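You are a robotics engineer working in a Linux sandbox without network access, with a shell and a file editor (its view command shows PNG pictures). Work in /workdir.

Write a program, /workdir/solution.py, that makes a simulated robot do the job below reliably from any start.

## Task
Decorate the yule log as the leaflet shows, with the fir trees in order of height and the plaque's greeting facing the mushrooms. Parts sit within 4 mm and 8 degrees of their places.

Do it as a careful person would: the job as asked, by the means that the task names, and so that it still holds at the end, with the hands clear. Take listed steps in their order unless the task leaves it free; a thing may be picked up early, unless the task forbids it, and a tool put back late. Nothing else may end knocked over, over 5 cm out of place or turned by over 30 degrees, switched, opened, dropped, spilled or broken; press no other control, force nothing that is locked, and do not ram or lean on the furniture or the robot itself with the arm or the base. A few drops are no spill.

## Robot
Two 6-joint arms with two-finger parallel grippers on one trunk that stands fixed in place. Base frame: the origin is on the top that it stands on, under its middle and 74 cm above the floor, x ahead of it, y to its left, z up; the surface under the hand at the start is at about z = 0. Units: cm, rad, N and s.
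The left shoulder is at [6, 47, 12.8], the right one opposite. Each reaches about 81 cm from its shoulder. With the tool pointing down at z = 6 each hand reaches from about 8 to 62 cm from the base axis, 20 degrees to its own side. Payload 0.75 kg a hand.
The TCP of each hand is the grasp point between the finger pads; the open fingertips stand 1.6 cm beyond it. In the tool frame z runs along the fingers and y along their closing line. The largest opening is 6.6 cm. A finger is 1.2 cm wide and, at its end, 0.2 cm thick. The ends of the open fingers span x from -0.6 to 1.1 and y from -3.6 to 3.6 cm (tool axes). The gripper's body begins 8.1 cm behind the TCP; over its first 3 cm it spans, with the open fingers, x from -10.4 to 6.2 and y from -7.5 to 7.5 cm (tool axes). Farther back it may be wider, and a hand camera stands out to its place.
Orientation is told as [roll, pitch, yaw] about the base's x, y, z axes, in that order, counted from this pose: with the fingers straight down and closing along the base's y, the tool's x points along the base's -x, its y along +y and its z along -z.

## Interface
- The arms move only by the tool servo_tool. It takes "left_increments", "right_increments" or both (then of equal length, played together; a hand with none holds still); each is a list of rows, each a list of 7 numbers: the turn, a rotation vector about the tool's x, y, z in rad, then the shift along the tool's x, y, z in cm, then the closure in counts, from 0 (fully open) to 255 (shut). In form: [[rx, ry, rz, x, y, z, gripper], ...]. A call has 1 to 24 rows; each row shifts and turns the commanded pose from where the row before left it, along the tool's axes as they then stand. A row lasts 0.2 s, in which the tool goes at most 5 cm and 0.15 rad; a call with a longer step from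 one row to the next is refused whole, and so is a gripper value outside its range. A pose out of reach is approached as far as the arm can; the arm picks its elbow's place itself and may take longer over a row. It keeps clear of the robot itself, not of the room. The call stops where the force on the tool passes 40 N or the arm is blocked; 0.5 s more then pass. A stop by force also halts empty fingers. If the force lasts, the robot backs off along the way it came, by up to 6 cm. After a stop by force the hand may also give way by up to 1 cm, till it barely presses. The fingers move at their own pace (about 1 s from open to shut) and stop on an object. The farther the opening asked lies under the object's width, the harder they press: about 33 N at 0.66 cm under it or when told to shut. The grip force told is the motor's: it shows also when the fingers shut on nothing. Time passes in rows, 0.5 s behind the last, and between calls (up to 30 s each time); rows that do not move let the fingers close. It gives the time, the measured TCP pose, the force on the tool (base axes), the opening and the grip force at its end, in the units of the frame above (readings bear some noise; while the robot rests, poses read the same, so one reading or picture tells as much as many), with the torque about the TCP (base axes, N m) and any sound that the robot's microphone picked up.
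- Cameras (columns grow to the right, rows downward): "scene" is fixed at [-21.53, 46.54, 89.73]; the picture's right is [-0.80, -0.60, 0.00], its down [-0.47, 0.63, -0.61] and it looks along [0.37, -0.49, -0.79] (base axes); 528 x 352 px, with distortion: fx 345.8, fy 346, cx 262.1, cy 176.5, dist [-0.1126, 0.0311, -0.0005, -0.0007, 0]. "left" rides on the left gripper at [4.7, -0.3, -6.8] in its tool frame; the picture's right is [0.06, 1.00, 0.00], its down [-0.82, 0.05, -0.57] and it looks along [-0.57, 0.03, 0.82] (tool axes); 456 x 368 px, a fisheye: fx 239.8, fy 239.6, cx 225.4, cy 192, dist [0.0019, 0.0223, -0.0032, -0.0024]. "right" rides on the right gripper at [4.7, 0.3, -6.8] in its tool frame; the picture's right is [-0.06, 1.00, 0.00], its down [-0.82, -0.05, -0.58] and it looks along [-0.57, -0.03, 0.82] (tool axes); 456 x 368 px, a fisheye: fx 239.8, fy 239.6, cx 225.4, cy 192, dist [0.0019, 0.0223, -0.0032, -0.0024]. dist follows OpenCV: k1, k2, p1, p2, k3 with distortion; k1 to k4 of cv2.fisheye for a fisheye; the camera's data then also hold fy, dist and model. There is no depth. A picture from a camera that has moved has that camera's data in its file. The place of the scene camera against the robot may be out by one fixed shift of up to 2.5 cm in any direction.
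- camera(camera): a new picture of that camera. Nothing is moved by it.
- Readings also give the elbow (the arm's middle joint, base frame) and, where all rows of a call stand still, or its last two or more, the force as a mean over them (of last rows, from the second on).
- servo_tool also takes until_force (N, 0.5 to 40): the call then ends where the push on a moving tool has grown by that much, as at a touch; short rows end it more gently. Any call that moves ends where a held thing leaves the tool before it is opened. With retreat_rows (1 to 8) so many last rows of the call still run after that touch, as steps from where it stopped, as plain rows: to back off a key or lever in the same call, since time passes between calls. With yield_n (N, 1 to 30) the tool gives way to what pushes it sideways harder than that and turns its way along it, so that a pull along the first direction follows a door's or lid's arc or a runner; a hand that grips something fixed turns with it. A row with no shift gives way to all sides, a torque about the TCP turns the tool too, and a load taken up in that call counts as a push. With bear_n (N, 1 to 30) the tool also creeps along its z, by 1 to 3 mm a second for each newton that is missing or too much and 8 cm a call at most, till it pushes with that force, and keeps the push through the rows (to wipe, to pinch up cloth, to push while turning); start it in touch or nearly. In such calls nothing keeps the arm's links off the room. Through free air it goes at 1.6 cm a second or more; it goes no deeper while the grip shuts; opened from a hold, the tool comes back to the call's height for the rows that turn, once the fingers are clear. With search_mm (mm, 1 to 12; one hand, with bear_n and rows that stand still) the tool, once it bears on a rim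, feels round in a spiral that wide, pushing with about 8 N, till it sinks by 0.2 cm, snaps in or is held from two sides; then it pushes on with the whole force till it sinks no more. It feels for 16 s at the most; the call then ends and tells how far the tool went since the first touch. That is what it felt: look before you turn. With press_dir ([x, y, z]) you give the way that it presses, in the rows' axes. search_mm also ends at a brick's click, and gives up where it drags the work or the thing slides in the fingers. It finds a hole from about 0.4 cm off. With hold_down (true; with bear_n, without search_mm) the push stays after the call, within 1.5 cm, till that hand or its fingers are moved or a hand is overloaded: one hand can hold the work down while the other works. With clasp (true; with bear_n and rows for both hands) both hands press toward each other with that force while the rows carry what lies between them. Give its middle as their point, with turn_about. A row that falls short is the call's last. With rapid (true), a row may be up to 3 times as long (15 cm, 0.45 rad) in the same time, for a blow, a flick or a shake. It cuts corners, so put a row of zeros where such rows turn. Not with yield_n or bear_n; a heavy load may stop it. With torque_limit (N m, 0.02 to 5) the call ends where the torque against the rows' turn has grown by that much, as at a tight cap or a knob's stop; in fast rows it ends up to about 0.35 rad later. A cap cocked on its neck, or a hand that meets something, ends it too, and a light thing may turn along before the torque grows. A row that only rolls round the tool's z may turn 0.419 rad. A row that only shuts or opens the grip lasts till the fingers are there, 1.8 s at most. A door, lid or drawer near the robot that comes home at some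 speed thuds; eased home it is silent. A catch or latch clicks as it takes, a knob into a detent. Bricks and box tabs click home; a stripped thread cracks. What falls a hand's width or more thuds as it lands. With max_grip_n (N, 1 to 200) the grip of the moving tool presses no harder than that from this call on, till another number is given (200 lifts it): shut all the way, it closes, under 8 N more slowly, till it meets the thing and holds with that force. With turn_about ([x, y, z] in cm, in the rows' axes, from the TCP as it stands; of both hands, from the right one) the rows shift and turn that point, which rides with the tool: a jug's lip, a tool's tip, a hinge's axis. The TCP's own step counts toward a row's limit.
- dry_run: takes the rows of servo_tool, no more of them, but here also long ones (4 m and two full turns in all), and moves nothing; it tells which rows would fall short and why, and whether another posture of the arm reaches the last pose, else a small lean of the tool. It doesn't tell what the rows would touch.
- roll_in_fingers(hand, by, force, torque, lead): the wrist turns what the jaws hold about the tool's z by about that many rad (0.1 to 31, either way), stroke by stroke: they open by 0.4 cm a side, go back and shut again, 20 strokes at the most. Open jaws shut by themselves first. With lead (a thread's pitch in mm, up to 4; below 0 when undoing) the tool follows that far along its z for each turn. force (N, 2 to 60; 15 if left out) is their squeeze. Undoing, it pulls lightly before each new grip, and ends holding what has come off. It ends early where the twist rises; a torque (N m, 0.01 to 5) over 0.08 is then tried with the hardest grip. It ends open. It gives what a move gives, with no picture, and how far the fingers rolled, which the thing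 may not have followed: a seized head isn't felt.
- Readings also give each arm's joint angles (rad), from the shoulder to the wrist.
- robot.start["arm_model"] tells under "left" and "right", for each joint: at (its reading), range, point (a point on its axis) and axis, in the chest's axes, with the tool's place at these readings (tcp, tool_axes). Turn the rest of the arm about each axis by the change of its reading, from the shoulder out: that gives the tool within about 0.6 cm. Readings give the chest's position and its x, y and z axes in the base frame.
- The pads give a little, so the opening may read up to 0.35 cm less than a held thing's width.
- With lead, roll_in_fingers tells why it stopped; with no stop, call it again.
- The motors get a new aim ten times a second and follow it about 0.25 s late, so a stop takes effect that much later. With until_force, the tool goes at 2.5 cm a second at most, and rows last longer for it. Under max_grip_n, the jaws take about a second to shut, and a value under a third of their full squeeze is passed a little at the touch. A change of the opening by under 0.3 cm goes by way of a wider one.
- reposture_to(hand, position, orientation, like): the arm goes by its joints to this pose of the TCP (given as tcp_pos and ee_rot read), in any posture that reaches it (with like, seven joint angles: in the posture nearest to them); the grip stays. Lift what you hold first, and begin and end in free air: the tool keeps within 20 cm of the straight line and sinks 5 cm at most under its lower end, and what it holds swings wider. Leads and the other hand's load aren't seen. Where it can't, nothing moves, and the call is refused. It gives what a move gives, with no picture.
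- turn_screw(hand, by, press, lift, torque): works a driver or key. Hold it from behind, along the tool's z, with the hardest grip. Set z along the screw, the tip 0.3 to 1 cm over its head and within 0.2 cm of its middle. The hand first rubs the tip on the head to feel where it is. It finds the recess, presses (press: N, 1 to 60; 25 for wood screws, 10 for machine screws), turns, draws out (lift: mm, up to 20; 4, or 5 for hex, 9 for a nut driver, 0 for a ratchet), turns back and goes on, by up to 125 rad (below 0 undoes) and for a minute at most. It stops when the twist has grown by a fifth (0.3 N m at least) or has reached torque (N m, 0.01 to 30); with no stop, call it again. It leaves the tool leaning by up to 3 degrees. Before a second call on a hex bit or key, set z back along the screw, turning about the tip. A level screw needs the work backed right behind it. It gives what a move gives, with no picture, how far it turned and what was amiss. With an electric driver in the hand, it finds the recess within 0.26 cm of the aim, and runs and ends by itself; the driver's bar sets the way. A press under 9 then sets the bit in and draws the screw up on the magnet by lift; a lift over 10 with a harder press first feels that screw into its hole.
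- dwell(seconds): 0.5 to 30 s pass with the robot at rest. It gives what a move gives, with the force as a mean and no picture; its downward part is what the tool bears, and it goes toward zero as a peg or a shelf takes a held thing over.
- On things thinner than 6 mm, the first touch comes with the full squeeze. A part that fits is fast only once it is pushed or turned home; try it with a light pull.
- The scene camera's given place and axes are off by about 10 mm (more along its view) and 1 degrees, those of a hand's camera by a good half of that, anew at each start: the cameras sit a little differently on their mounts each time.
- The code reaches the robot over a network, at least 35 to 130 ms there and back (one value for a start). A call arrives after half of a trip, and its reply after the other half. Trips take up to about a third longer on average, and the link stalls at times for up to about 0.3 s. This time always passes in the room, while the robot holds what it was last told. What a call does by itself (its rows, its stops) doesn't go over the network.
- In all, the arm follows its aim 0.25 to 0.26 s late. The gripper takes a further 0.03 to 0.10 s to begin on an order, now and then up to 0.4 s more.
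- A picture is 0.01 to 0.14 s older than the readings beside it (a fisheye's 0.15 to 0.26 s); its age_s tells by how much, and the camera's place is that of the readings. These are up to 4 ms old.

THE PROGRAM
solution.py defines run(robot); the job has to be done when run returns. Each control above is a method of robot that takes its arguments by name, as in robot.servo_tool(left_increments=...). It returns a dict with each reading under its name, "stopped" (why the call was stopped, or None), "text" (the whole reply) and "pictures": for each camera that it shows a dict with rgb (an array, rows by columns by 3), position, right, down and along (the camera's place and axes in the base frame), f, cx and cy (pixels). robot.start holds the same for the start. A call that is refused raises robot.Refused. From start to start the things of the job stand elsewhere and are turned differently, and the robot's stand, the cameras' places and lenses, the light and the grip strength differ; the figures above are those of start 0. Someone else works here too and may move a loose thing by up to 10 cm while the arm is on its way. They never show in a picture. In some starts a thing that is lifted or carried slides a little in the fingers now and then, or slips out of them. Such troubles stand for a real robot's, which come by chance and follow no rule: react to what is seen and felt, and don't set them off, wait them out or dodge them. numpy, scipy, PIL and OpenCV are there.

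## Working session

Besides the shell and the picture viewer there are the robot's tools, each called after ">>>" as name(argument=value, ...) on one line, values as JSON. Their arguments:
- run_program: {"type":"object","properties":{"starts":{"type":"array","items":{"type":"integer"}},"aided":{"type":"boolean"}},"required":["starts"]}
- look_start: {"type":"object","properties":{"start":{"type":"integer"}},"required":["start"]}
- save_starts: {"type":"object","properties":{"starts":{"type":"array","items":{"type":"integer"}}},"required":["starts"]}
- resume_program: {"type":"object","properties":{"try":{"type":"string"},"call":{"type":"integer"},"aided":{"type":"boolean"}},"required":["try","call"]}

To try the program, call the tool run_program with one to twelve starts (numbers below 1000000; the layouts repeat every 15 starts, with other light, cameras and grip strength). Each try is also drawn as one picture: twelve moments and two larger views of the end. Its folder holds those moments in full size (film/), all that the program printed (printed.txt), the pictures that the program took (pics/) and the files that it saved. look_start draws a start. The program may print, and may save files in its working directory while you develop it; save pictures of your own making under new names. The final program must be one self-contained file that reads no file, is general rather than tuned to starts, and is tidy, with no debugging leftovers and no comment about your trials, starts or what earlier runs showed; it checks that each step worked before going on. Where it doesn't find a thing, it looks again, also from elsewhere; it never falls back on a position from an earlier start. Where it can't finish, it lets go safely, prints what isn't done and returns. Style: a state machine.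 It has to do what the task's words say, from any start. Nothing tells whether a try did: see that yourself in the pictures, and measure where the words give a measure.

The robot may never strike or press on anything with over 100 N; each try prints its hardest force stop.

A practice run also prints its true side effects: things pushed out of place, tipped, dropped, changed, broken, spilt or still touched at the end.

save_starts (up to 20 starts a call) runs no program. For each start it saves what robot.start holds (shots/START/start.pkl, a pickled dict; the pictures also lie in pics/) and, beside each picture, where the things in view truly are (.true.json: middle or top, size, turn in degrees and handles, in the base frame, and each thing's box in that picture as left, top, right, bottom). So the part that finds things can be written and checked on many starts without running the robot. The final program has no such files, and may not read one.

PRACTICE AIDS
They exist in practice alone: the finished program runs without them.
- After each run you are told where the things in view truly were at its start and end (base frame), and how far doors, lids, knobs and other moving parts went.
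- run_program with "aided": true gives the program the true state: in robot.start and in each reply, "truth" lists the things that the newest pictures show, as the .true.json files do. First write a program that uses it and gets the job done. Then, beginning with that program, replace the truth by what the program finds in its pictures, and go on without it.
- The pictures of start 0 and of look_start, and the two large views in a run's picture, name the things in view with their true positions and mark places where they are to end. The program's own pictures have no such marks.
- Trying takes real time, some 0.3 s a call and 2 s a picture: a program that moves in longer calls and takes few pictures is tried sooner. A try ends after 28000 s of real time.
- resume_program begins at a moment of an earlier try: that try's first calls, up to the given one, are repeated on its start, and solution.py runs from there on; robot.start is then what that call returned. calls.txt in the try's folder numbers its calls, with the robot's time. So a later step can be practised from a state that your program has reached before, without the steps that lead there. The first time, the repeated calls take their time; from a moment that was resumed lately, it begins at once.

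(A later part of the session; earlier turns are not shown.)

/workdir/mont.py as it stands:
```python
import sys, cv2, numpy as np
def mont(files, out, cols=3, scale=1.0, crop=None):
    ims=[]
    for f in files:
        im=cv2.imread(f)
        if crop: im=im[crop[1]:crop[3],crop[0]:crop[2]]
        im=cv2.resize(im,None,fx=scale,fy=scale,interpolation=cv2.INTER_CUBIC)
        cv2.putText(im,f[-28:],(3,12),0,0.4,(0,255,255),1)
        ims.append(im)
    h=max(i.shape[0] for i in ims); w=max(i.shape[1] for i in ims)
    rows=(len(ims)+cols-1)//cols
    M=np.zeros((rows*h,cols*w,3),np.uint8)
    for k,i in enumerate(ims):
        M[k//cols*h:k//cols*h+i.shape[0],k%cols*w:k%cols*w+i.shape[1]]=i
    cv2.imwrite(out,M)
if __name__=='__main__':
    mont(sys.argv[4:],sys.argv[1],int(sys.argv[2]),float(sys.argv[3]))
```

View /workdir/view/a.png

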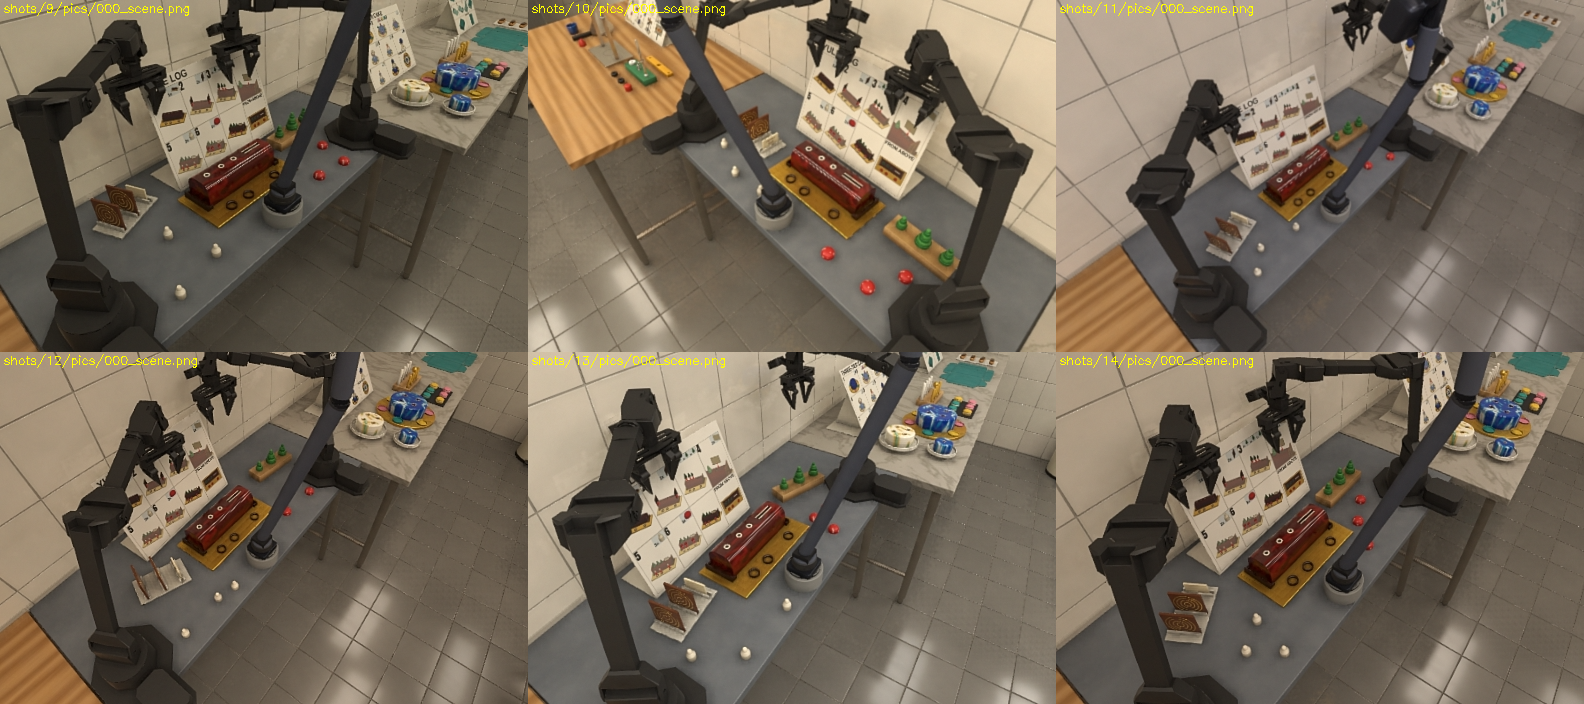

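View /workdir/view/b.png

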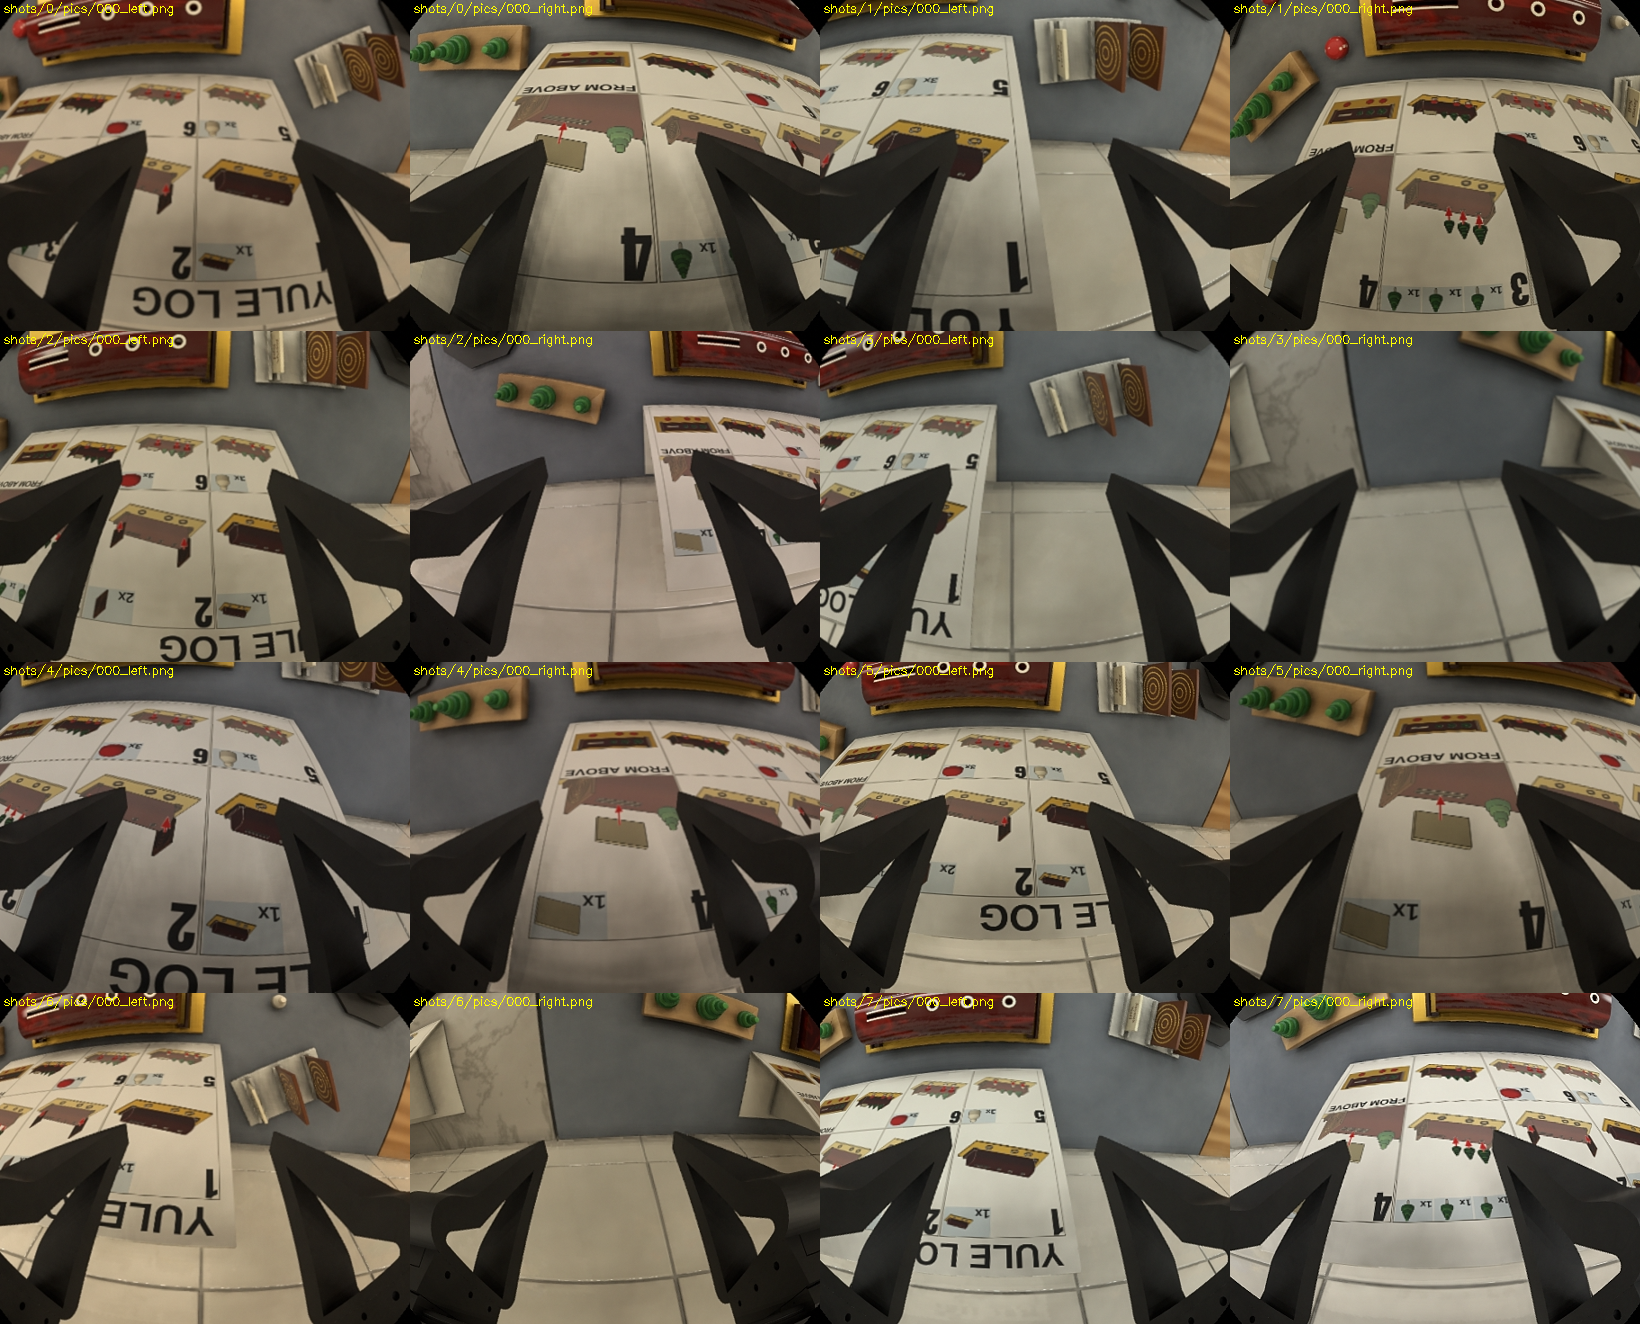

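>>> look_start(start=3)

```text
time: 0.0
left_tcp_pos: [28.56, 20.97, 27.19]
left_ee_rot: [0.008, 0.007, 0.0]
left_wrist_force: [0.9, -0.4, 0.6]
left_moment: [0.0, 0.0, 0.0]
left_finger_gap: 6.61
left_grip_force: 0.3
left_joint angles: [0.857, -0.031, 0.0, 1.463, 0.0, 1.723, 0.855]
left_elbow: [9.07, 43.14, 43.01]
right_tcp_pos: [29.98, -47.03, 26.83]
right_ee_rot: [0.0, 0.005, 0.002]
right_wrist_force: [-0.3, -0.1, -0.1]
right_moment: [-0.03, -0.01, 0.01]
right_finger_gap: 6.61
right_grip_force: 0.0
right_joint angles: [-0.002, -0.382, 0.0, 1.822, 0.0, 1.709, -0.003]
right_elbow: [0.35, -46.76, 42.87]
chest position: [-0.0, -0.01, 12.8]
chest axes: [[1.0, 0.0, 0.0], [0.0, 1.0, 0.0], [0.0, 0.0, 1.0]]
pictures: runs/002_start3/pics/000_scene.png, runs/002_start3/pics/000_right.png, runs/002_start3/pics/000_left.png
```

```bash
cd /workdir; python3 mont.py view/a.png 1 2.5 runs/002_start3/pics/000_scene.png; ls -R runs; python3 - <<'EOF'
import cv2, numpy as np
ims=[cv2.resize(cv2.imread(f'/workdir/shots/{s}/pics/000_{c}.png')[::-1,::-1],None,fx=1.8,fy=1.8,interpolation=cv2.INTER_CUBIC) for s,c in [(1,'right'),(2,'left'),(7,'right'),(5,'right')]]
cv2.imwrite('/workdir/view/b.png',np.vstack([np.hstack(ims[:2]),np.hstack(ims[2:])]))
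EOF
```

```text
runs:
002_start3

runs/002_start3:
pics

runs/002_start3/pics:
000_left.json
000_left.png
000_right.json
000_right.png
000_scene.json
000_scene.png
```

View /workdir/view/a.png

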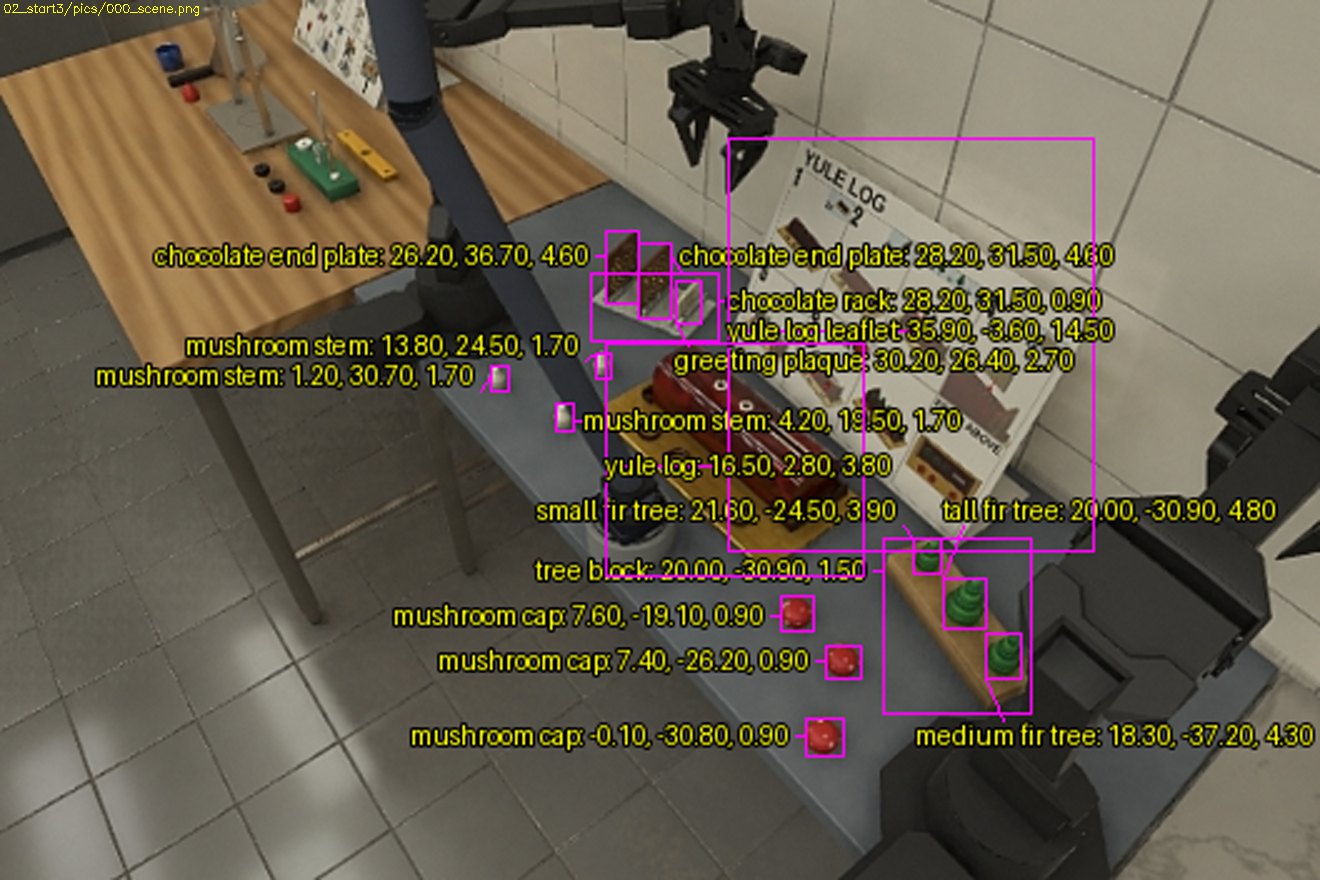

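View /workdir/view/b.png

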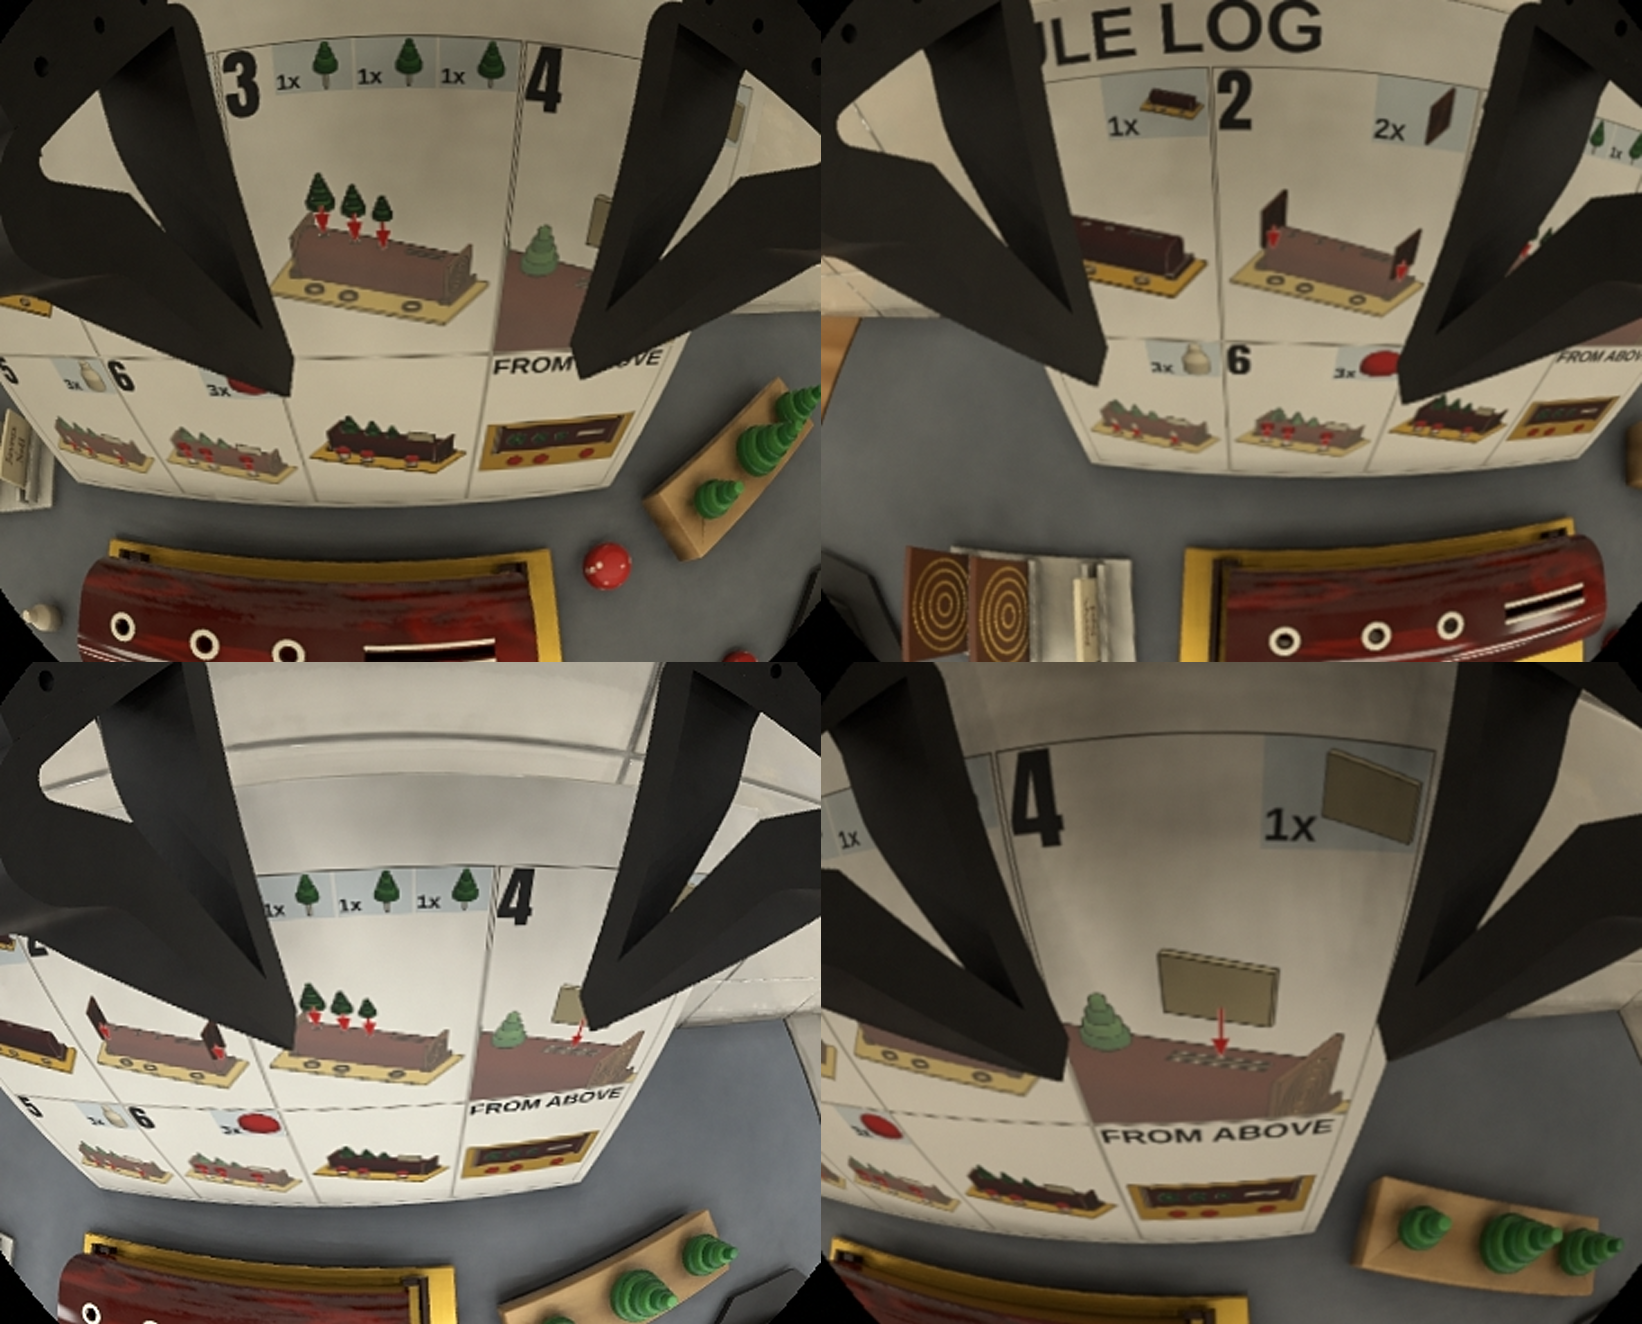

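```bash
cd /workdir; mkdir -p dev; cat > dev/base0.py <<'EOF'
import numpy as np, cv2, pickle, time
from scipy.spatial.transform import Rotation as Rot
R0=np.diag([-1.,1,-1])
def rpy2R(r): return Rot.from_euler('xyz',r).as_matrix()@R0
def toolR(head,tilt=0.0):
    "head: azimuth(deg) the camera looks toward; tilt (deg): fingers lean toward that azimuth"
    return Rot.from_euler('z',head,degrees=True).as_matrix()@Rot.from_euler('y',-tilt,degrees=True).as_matrix()@R0
class Arm:
    def __init__(s,robot,name):
        s.r=robot; s.n=name; s.last=robot.start
        s.p,s.R=s.read(); s.g=0
    def read(s):
        return np.array(s.last[s.n+'_tcp_pos']),rpy2R(s.last[s.n+'_ee_rot'])
    def rows(s,p,R,step=3.0,astep=0.12,hold=1):
        p=np.array(p,float)
        rv=Rot.from_matrix(s.R.T@R).as_rotvec()
        n=max(1,int(np.ceil(max(np.linalg.norm(p-s.p)/step,np.linalg.norm(rv)/astep))))
        out=[];Rc=s.R.copy();dR=Rot.from_rotvec(rv/n).as_matrix()
        for i in range(n):
            out.append([*map(float,rv/n),*map(float,Rc.T@(p-s.p)/n),s.g]);Rc=Rc@dR
        return out+[[0,0,0,0,0,0,s.g]]*hold
    def go(s,p,R=None,step=3.0,hold=1,**kw):
        R=s.R if R is None else R
        rows=s.rows(p,R,step,hold=hold)
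        for i in range(0,len(rows),24):
            s.last=s.r.servo_tool(**{s.n+'_increments':rows[i:i+24]},**kw)
            if s.last['stopped']: print('STOP',s.last['stopped']);break
        s.p=np.array(p,float);s.R=R
        q,Q=s.read()
        print(s.n,'go',np.round(p,1),'err',np.round(q-s.p,2),np.round(np.degrees(Rot.from_matrix(Q@R.T).as_rotvec()),2),'F',s.last[s.n+'_wrist_force'],'q',s.last[s.n+'_joint angles'],'gap',s.last[s.n+'_finger_gap'],'t',s.last['time'],list(s.last.get('pictures',{})))
        return s.last
    def grip(s,g,**kw):
        s.g=g; s.last=s.r.servo_tool(**{s.n+'_increments':[[0,0,0,0,0,0,g]]},**kw)
        print(s.n,'grip',g,s.last[s.n+'_finger_gap'],s.last[s.n+'_grip_force'])
LOG=[]
def snap(robot,cam,tag=''):
    r=robot.camera(camera=cam); LOG.append((tag,cam,r)); return r
def dump(): pickle.dump(LOG,open('log.pkl','wb'))
EOF
cat dev/base0.py - > solution.py <<'EOF'
def run(robot):
    import os; print(os.getcwd(), os.listdir('.'), os.path.exists('/workdir/dev'))
    L=Arm(robot,'left');R=Arm(robot,'right')
    r=L.go(L.p); print(r['text']); print([k for k in r])
    L.go(L.p);L.go(L.p)
    L.go([20,15,28]);R.go([20,-25,28])
    r=snap(robot,'left'); print(r['text']); print([k for k in r])
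    for p,h,t in [([16,5,24],-90,0),([12,-2,20],-60,0),([14,8,15],-90,0),([16,14,14],-90,20),([14,25,22],0,0),([16,31,17],0,0),([10,26,16],-150,0),([20,36,18],-90,0),([20,25,30],-45,0)]:
        L.go(p,toolR(h,t)); snap(robot,'left')
    for p,h,t in [([16,-10,24],90,0),([14,-14,15],90,0),([18,-20,14],90,20),([20,-35,20],0,0),([19,-34,12],0,30),([12,-30,22],90,0),([5,-27,8],90,0)]:
        R.go(p,toolR(h,t)); snap(robot,'right')
    snap(robot,'scene')
    print(robot.dry_run(left_increments=[[0,0,0,0,-50,0,0]])['text'])
    dump()
EOF
```

```text
(no output)
```

>>> run_program(starts=[0], aided=true)

```text
start 0: the program ran to its end; ended at 51 s after 40 calls; force stops 0; side effects: none; picture: runs/003_start0/film.png
truly, at the start (base frame, cm): chocolate end plate middle [20.1, 35.7, 4.6], turned -55.0 degrees; chocolate end plate middle [23.2, 31.1, 4.6], turned -55.0 degrees; greeting plaque middle [26.4, 26.6, 2.7], turned 35.0 degrees; tall fir tree middle [26.6, -35.3, 4.8], turned 81.0 degrees; medium fir tree middle [25.6, -41.9, 4.3], turned 81.0 degrees; small fir tree middle [27.6, -28.8, 3.9], turned 81.0 degrees; mushroom stem middle [0.4, 20.5, 1.7], turned 91.0 degrees; mushroom cap middle [3.6, -23.5, 0.9], turned 105.0 degrees; mushroom stem middle [11.6, 25.3, 1.7], turned 114.0 degrees; mushroom cap middle [16.9, -22.5, 0.9], turned 101.0 degrees; mushroom stem middle [2.6, 16.5, 1.7], turned 102.0 degrees; mushroom cap middle [2.9, -34.5, 0.9], turned 72.0 degrees; yule log leaflet middle [34.6, -2.1, 14.5], turned -90.0 degrees; yule log middle [16.5, -2.2, 3.8], turned -90.0 degrees; tree block middle [26.6, -35.3, 1.5], turned -99.0 degrees; chocolate rack middle [23.2, 31.1, 0.9], turned -55.0 degrees
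truly, at the end (base frame, cm): chocolate end plate middle [20.1, 35.7, 4.6], turned -55.0 degrees; chocolate end plate middle [23.2, 31.1, 4.6], turned -55.0 degrees; greeting plaque middle [26.4, 26.6, 2.7], turned 35.0 degrees; tall fir tree middle [26.6, -35.3, 4.8], turned 81.0 degrees; medium fir tree middle [25.6, -41.9, 4.3], turned 81.0 degrees; small fir tree middle [27.6, -28.8, 3.9], turned 81.0 degrees; mushroom stem middle [0.4, 20.5, 1.7], turned 91.0 degrees; mushroom cap middle [3.6, -23.5, 0.9], turned 105.0 degrees; mushroom stem middle [11.6, 25.3, 1.7], turned 114.0 degrees; mushroom cap middle [16.9, -22.5, 0.9], turned 101.0 degrees; mushroom stem middle [2.6, 16.5, 1.7], turned 102.0 degrees; mushroom cap middle [2.9, -34.5, 0.9], turned 72.0 degrees; tree block middle [26.6, -35.3, 1.5], turned -99.0 degrees; yule log middle [16.5, -2.2, 3.8], turned -90.0 degrees; chocolate rack middle [23.2, 31.1, 0.9], turned -55.0 degrees; yule log leaflet middle [34.6, -2.1, 14.5], turned -90.0 degrees
.23] gap 6.59 t 10.4 []
left go [12 -2 20] err [0.39 0.08 0.36] [-0.05 -0.49 -0.1 ] F [-1.6, 19.9, -8.8] q [1.443, 0.499, 0.0, 0.937, -0.007, 1.705, 0.393] gap 6.59 t 12.3 []
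left go [14  8 15] err [ 0.07 -0.02 -0.62] [ 1.2  -0.17 -0.01] F [2.3, -14.1, 1.5] q [1.37, 0.175, 0.0, 1.63, -0.007, 1.358, -0.199] gap 6.59 t 14.3 []
left go [16 14 14] err [ 0.   -0.08 -0.33] [ 0.58 -0.   -0.07] F [4.0, -12.2, 2.3] q [1.21, -0.185, 0.0, 2.126, 0.152, 0.888, -0.442] gap 6.59 t 15.8 []
left go [14 25 22] err [-0.16  0.02 -0.35] [ 0.57 -0.12 -0.69] F [-0.8, -0.6, -6.7] q [1.232, -0.408, 0.0, 2.016, -0.005, 1.545, 1.22] gap 6.59 t 19.6 []
left go [16 31 17] err [ 0.1  -0.04  0.05] [-0.   -0.23 -0.11] F [2.9, -8.1, 5.0] q [1.011, -0.555, 0.0, 2.272, -0.002, 1.422, 1.009] gap 6.59 t 21.1 []
left go [10 26 16] err [ 0.17  0.48 -0.01] [-0.16 -0.29  0.4 ] F [-1.4, 9.1, -3.8] q [1.375, -0.476, 0.0, 2.257, -0.007, 1.358, -1.234] gap 6.59 t 26.6 []
left go [20 36 18] err [-0.2   0.16 -0.42] [-0.11  0.52 -0.3 ] F [0.1, -2.3, -7.8] q [0.658, -0.606, 0.0, 2.286, 0.007, 1.466, -0.922] gap 6.59 t 29.3 []
left go [20 25 30] err [-0.18  0.37 -0.18] [-0.53 -0.2  -0.21] F [-2.9, 8.1, -9.3] q [1.0, -0.319, 0.0, 1.667, 0.002, 1.785, 0.211] gap 6.59 t 31.6 []
right go [ 16 -10  24] err [ 0.03 -0.47 -0.03] [-0.23 -0.4  -0.5 ] F [-2.6, -12.8, -6.6] q [1.307, 0.068, 0.0, 1.449, -0.009, 1.627, -0.257] gap 6.62 t 35.4 []
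right go [ 14 -14  15] err [ 0.2   0.16 -0.6 ] [-0.74 -0.4   0.01] F [3.9, 12.1, 2.3] q [1.335, -0.012, 0.0, 1.869, -0.01, 1.295, -0.236] gap 6.62 t 37.1 []
right go [ 18 -20  14] err [ 0.09 -0.04 -0.3 ] [-0.29 -0.27  0.2 ] F [4.0, 9.6, 3.9] q [1.035, -0.346, 0.0, 2.274, 0.215, 0.923, -0.646] gap 6.62 t 38.6 []
right go [ 20 -35  20] err [-0.1   0.13 -0.43] [0.4  0.29 0.46] F [0.1, 1.8, -9.0] q [0.709, -0.581, 0.0, 2.206, 0.009, 1.518, 0.698] gap 6.62 t 42.4 []
right go [ 19 -34  12] err [ 0.13 -0.01  0.09] [ 0.59 -0.6  -0.34] F [0.9, 4.6, 5.5] q [1.344, -0.709, 0.0, 2.625, -0.569, 1.154, 1.569] gap 6.62 t 44.4 []
right go [ 12 -30  22] err [ 0.09 -0.35 -0.23] [ 0.57 -0.8   0.01] F [-2.5, -6.3, -8.5] q [1.234, -0.618, 0.0, 2.154, -0.01, 1.592, -0.339] gap 6.62 t 48.1 []
right go [  5 -27   8] err [0.16 0.04 0.23] [ 1.09 -0.69  0.12] F [1.0, 0.9, 6.0] q [1.627, -0.414, 0.0, 2.487, -0.016, 1.051, 0.061] gap 6.62 t 50.3 []
left hand would fall short: row 1 (row 1: the arm would meet the robot's body; short by 20.4 cm and 0.0 rad; no clear posture reaches the last pose from here)
```

```bash
cd /workdir; ls runs/003_start0 runs/003_start0/pics runs/003_start0/film; head -60 runs/003_start0/printed.txt | cut -c1-300; head -5 runs/003_start0/calls.txt; python3 - <<'EOF'
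import cv2, numpy as np,glob
fs=sorted(glob.glob('/workdir/runs/003_start0/pics/*_left.png'))
print(fs)
from mont import mont
mont(fs[-9:],'/workdir/view/a.png',3,1.15)
fs=sorted(glob.glob('/workdir/runs/003_start0/pics/*_right.png'))
mont(fs[-7:]+sorted(glob.glob('/workdir/runs/003_start0/pics/*_scene.png'))[-1:],'/workdir/view/b.png',3,1.05)
EOF
```

```text
runs/003_start0:
calls.txt
film
film.png
log.pkl
pics
printed.txt
solution.py

runs/003_start0/film:
00_0s.png
01_7s.png
02_12s.png
03_20s.png
04_27s.png
05_32s.png
06_32s.png
07_37s.png
08_42s.png
09_48s.png
10_50s.png
11_51s.png

runs/003_start0/pics:
000_left.json
000_left.png
000_right.json
000_right.png
000_scene.json
000_scene.png
007_left.json
007_left.png
009_left.json
009_left.png
012_left.json
012_left.png
014_left.json
014_left.png
016_left.json
016_left.png
019_left.json
019_left.png
021_left.json
021_left.png
024_left.json
024_left.png
026_left.json
026_left.png
029_left.json
029_left.png
031_right.json
031_right.png
034_right.json
034_right.png
036_right.json
036_right.png
039_right.json
039_right.png
041_right.json
041_right.png
044_right.json
044_right.png
046_right.json
046_right.png
047_scene.json
047_scene.png
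/workdir/runs/003_start0 ['.link', 'solution.py', 'printed.txt', 'pics'] True
left go [27.6  9.  26.1] err [-0.03  0.08  0.03] [ 0.11  0.11 -0.  ] F [-6.0, 10.6, -9.7] q [1.054, 0.304, 0.0, 1.051, 0.0, 1.803, 1.052] gap 6.59 t 1.0 []
time: 1.0
left_tcp_pos: [27.57, 9.06, 26.11]
left_ee_rot: [0.014, 0.007, 0.0]
left_wrist_force: [-6.0, 10.6, -9.7]
left_mean force: [-5.48, 10.08, -8.29]
left_moment: [-0.36, -0.15, -0.06]
left_finger_gap: 6.59
left_grip_force: 0.1
left_joint angles: [1.054, 0.304, 0.0, 1.051, 0.0, 1.803, 1.052]
left_elbow: [13.48, 33.8, 39.46]
right_tcp_pos: [32.74, -13.37, 23.52]
right_ee_rot: [-0.009, 0.011, 0.002]
right_wrist_force: [1.0, 0.4, 0.9]
right_mean force: [0.25, 0.84, 0.34]
right_moment: [-0.02, -0.18, -0.05]
right_finger_gap: 6.62
right_grip_force: 0.1
right_joint angles: [0.897, 0.258, 0.0, 1.206, 0.003, 1.691, 0.897]
right_elbow: [14.37, -36.5, 40.03]
left joints allow a turn about the tool's z of: [4.014, -1.92]
chest position: [-0.01, -0.01, 12.8]
chest axes: [[1.0, 0.0, 0.0], [0.0, 1.0, 0.0], [0.0, 0.0, 1.0]]
['stopped', 'text', 'time', 'left_tcp_pos', 'left_ee_rot', 'left_wrist_force', 'left_mean force', 'left_moment', 'left_finger_gap', 'left_grip_force', 'left_joint angles', 'left_elbow', 'right_tcp_pos', 'right_ee_rot', 'right_wrist_force', 'right_mean force', 'right_moment', 'right_finger_gap', 'rig
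left go [27.6  9.  26.1] err [-0.02  0.07  0.05] [ 0.11  0.11 -0.  ] F [-5.4, 10.7, -8.9] q [1.054, 0.304, 0.0, 1.049, 0.0, 1.805, 1.052] gap 6.59 t 2.0 []
left go [27.6  9.  26.1] err [-0.02  0.07  0.07] [ 0.11  0.11 -0.  ] F [-4.8, 9.8, -6.9] q [1.054, 0.304, 0.0, 1.049, -0.002, 1.805, 1.052] gap 6.59 t 3.0 []
left go [20 15 28] err [ 0.54 -0.45 -0.34] [0.8  0.23 0.11] F [7.1, -13.1, 7.4] q [1.15, 0.019, 0.0, 1.386, -0.002, 1.763, 1.152] gap 6.59 t 4.7 []
right go [ 20 -25  28] err [-0.04  0.29 -0.11] [ 0.23 -0.23 -0.12] F [7.0, 8.8, 5.8] q [1.009, -0.3, 0.0, 1.716, 0.003, 1.735, 1.011] gap 6.62 t 6.7 []
taken
['stopped', 'text', 'taken', 'truth', 'pictures']
left go [16  5 24] err [0.15 0.41 0.3 ] [-0.11 -0.4   0.5 ] F [-3.3, 16.0, -6.9] q [1.335, 0.243, 0.0, 1.201, -0.007, 1.695, -0.23] gap 6.59 t 10.4 []
left go [12 -2 20] err [0.39 0.08 0.36] [-0.05 -0.49 -0.1 ] F [-1.6, 19.9, -8.8] q [1.443, 0.499, 0.0, 0.937, -0.007, 1.705, 0.393] gap 6.59 t 12.3 []
left go [14  8 15] err [ 0.07 -0.02 -0.62] [ 1.2  -0.17 -0.01] F [2.3, -14.1, 1.5] q [1.37, 0.175, 0.0, 1.63, -0.007, 1.358, -0.199] gap 6.59 t 14.3 []
left go [16 14 14] err [ 0.   -0.08 -0.33] [ 0.58 -0.   -0.07] F [4.0, -12.2, 2.3] q [1.21, -0.185, 0.0, 2.126, 0.152, 0.888, -0.442] gap 6.59 t 15.8 []
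left go [14 25 22] err [-0.16  0.02 -0.35] [ 0.57 -0.12 -0.69] F [-0.8, -0.6, -6.7] q [1.232, -0.408, 0.0, 2.016, -0.005, 1.545, 1.22] gap 6.59 t 19.6 []
left go [16 31 17] err [ 0.1  -0.04  0.05] [-0.   -0.23 -0.11] F [2.9, -8.1, 5.0] q [1.011, -0.555, 0.0, 2.272, -0.002, 1.422, 1.009] gap 6.59 t 21.1 []
left go [10 26 16] err [ 0.17  0.48 -0.01] [-0.16 -0.29  0.4 ] F [-1.4, 9.1, -3.8] q [1.375, -0.476, 0.0, 2.257, -0.007, 1.358, -1.234] gap 6.59 t 26.6 []
left go [20 36 18] err [-0.2   0.16 -0.42] [-0.11  0.52 -0.3 ] F [0.1, -2.3, -7.8] q [0.658, -0.606, 0.0, 2.286, 0.007, 1.466, -0.922] gap 6.59 t 29.3 []
left go [20 25 30] err [-0.18  0.37 -0.18] [-0.53 -0.2  -0.21] F [-2.9, 8.1, -9.3] q [1.0, -0.319, 0.0, 1.667, 0.002, 1.785, 0.211] gap 6.59 t 31.6 []
right go [ 16 -10  24] err [ 0.03 -0.47 -0.03] [-0.23 -0.4  -0.5 ] F [-2.6, -12.8, -6.6] q [1.307, 0.068, 0.0, 1.449, -0.009, 1.627, -0.257] gap 6.62 t 35.4 []
right go [ 14 -14  15] err [ 0.2   0.16 -0.6 ] [-0.74 -0.4   0.01] F [3.9, 12.1, 2.3] q [1.335, -0.012, 0.0, 1.869, -0.01, 1.295, -0.236] gap 6.62 t 37.1 []
right go [ 18 -20  14] err [ 0.09 -0.04 -0.3 ] [-0.29 -0.27  0.2 ] F [4.0, 9.6, 3.9] q [1.035, -0.346, 0.0, 2.274, 0.215, 0.923, -0.646] gap 6.62 t 38.6 []
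right go [ 20 -35  20] err [-0.1   0.13 -0.43] [0.4  0.29 0.46] F [0.1, 1.8, -9.0] q [0.709, -0.581, 0.0, 2.206, 0.009, 1.518, 0.698] gap 6.62 t 42.4 []
right go [ 19 -34  12] err [ 0.13 -0.01  0.09] [ 0.59 -0.6  -0.34] F [0.9, 4.6, 5.5] q [1.344, -0.709, 0.0, 2.625, -0.569, 1.154, 1.569] gap 6.62 t 44.4 []
right go [ 12 -30  22] err [ 0.09 -0.35 -0.23] [ 0.57 -0.8   0.01] F [-2.5, -6.3, -8.5] q [1.234, -0.618, 0.0, 2.154, -0.01, 1.592, -0.339] gap 6.62 t 48.1 []
right go [  5 -27   8] err [0.16 0.04 0.23] [ 1.09 -0.69  0.12] F [1.0, 0.9, 6.0] q [1.627, -0.414, 0.0, 2.487, -0.016, 1.051, 0.061] gap 6.62 t 50.3 []
left hand would fall short: row 1 (row 1: the arm would meet the robot's body; short by 20.4 cm and 0.0 rad; no clear posture reaches the last pose from here)
1 1.0 s servo_tool
2 2.0 s servo_tool
3 3.0 s servo_tool
4 4.7 s servo_tool
5 6.7 s servo_tool
['/workdir/runs/003_start0/pics/000_left.png', '/workdir/runs/003_start0/pics/007_left.png', '/workdir/runs/003_start0/pics/009_left.png', '/workdir/runs/003_start0/pics/012_left.png', '/workdir/runs/003_start0/pics/014_left.png', '/workdir/runs/003_start0/pics/016_left.png', '/workdir/runs/003_start0/pics/019_left.png', '/workdir/runs/003_start0/pics/021_left.png', '/workdir/runs/003_start0/pics/024_left.png', '/workdir/runs/003_start0/pics/026_left.png', '/workdir/runs/003_start0/pics/029_left.png']
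```

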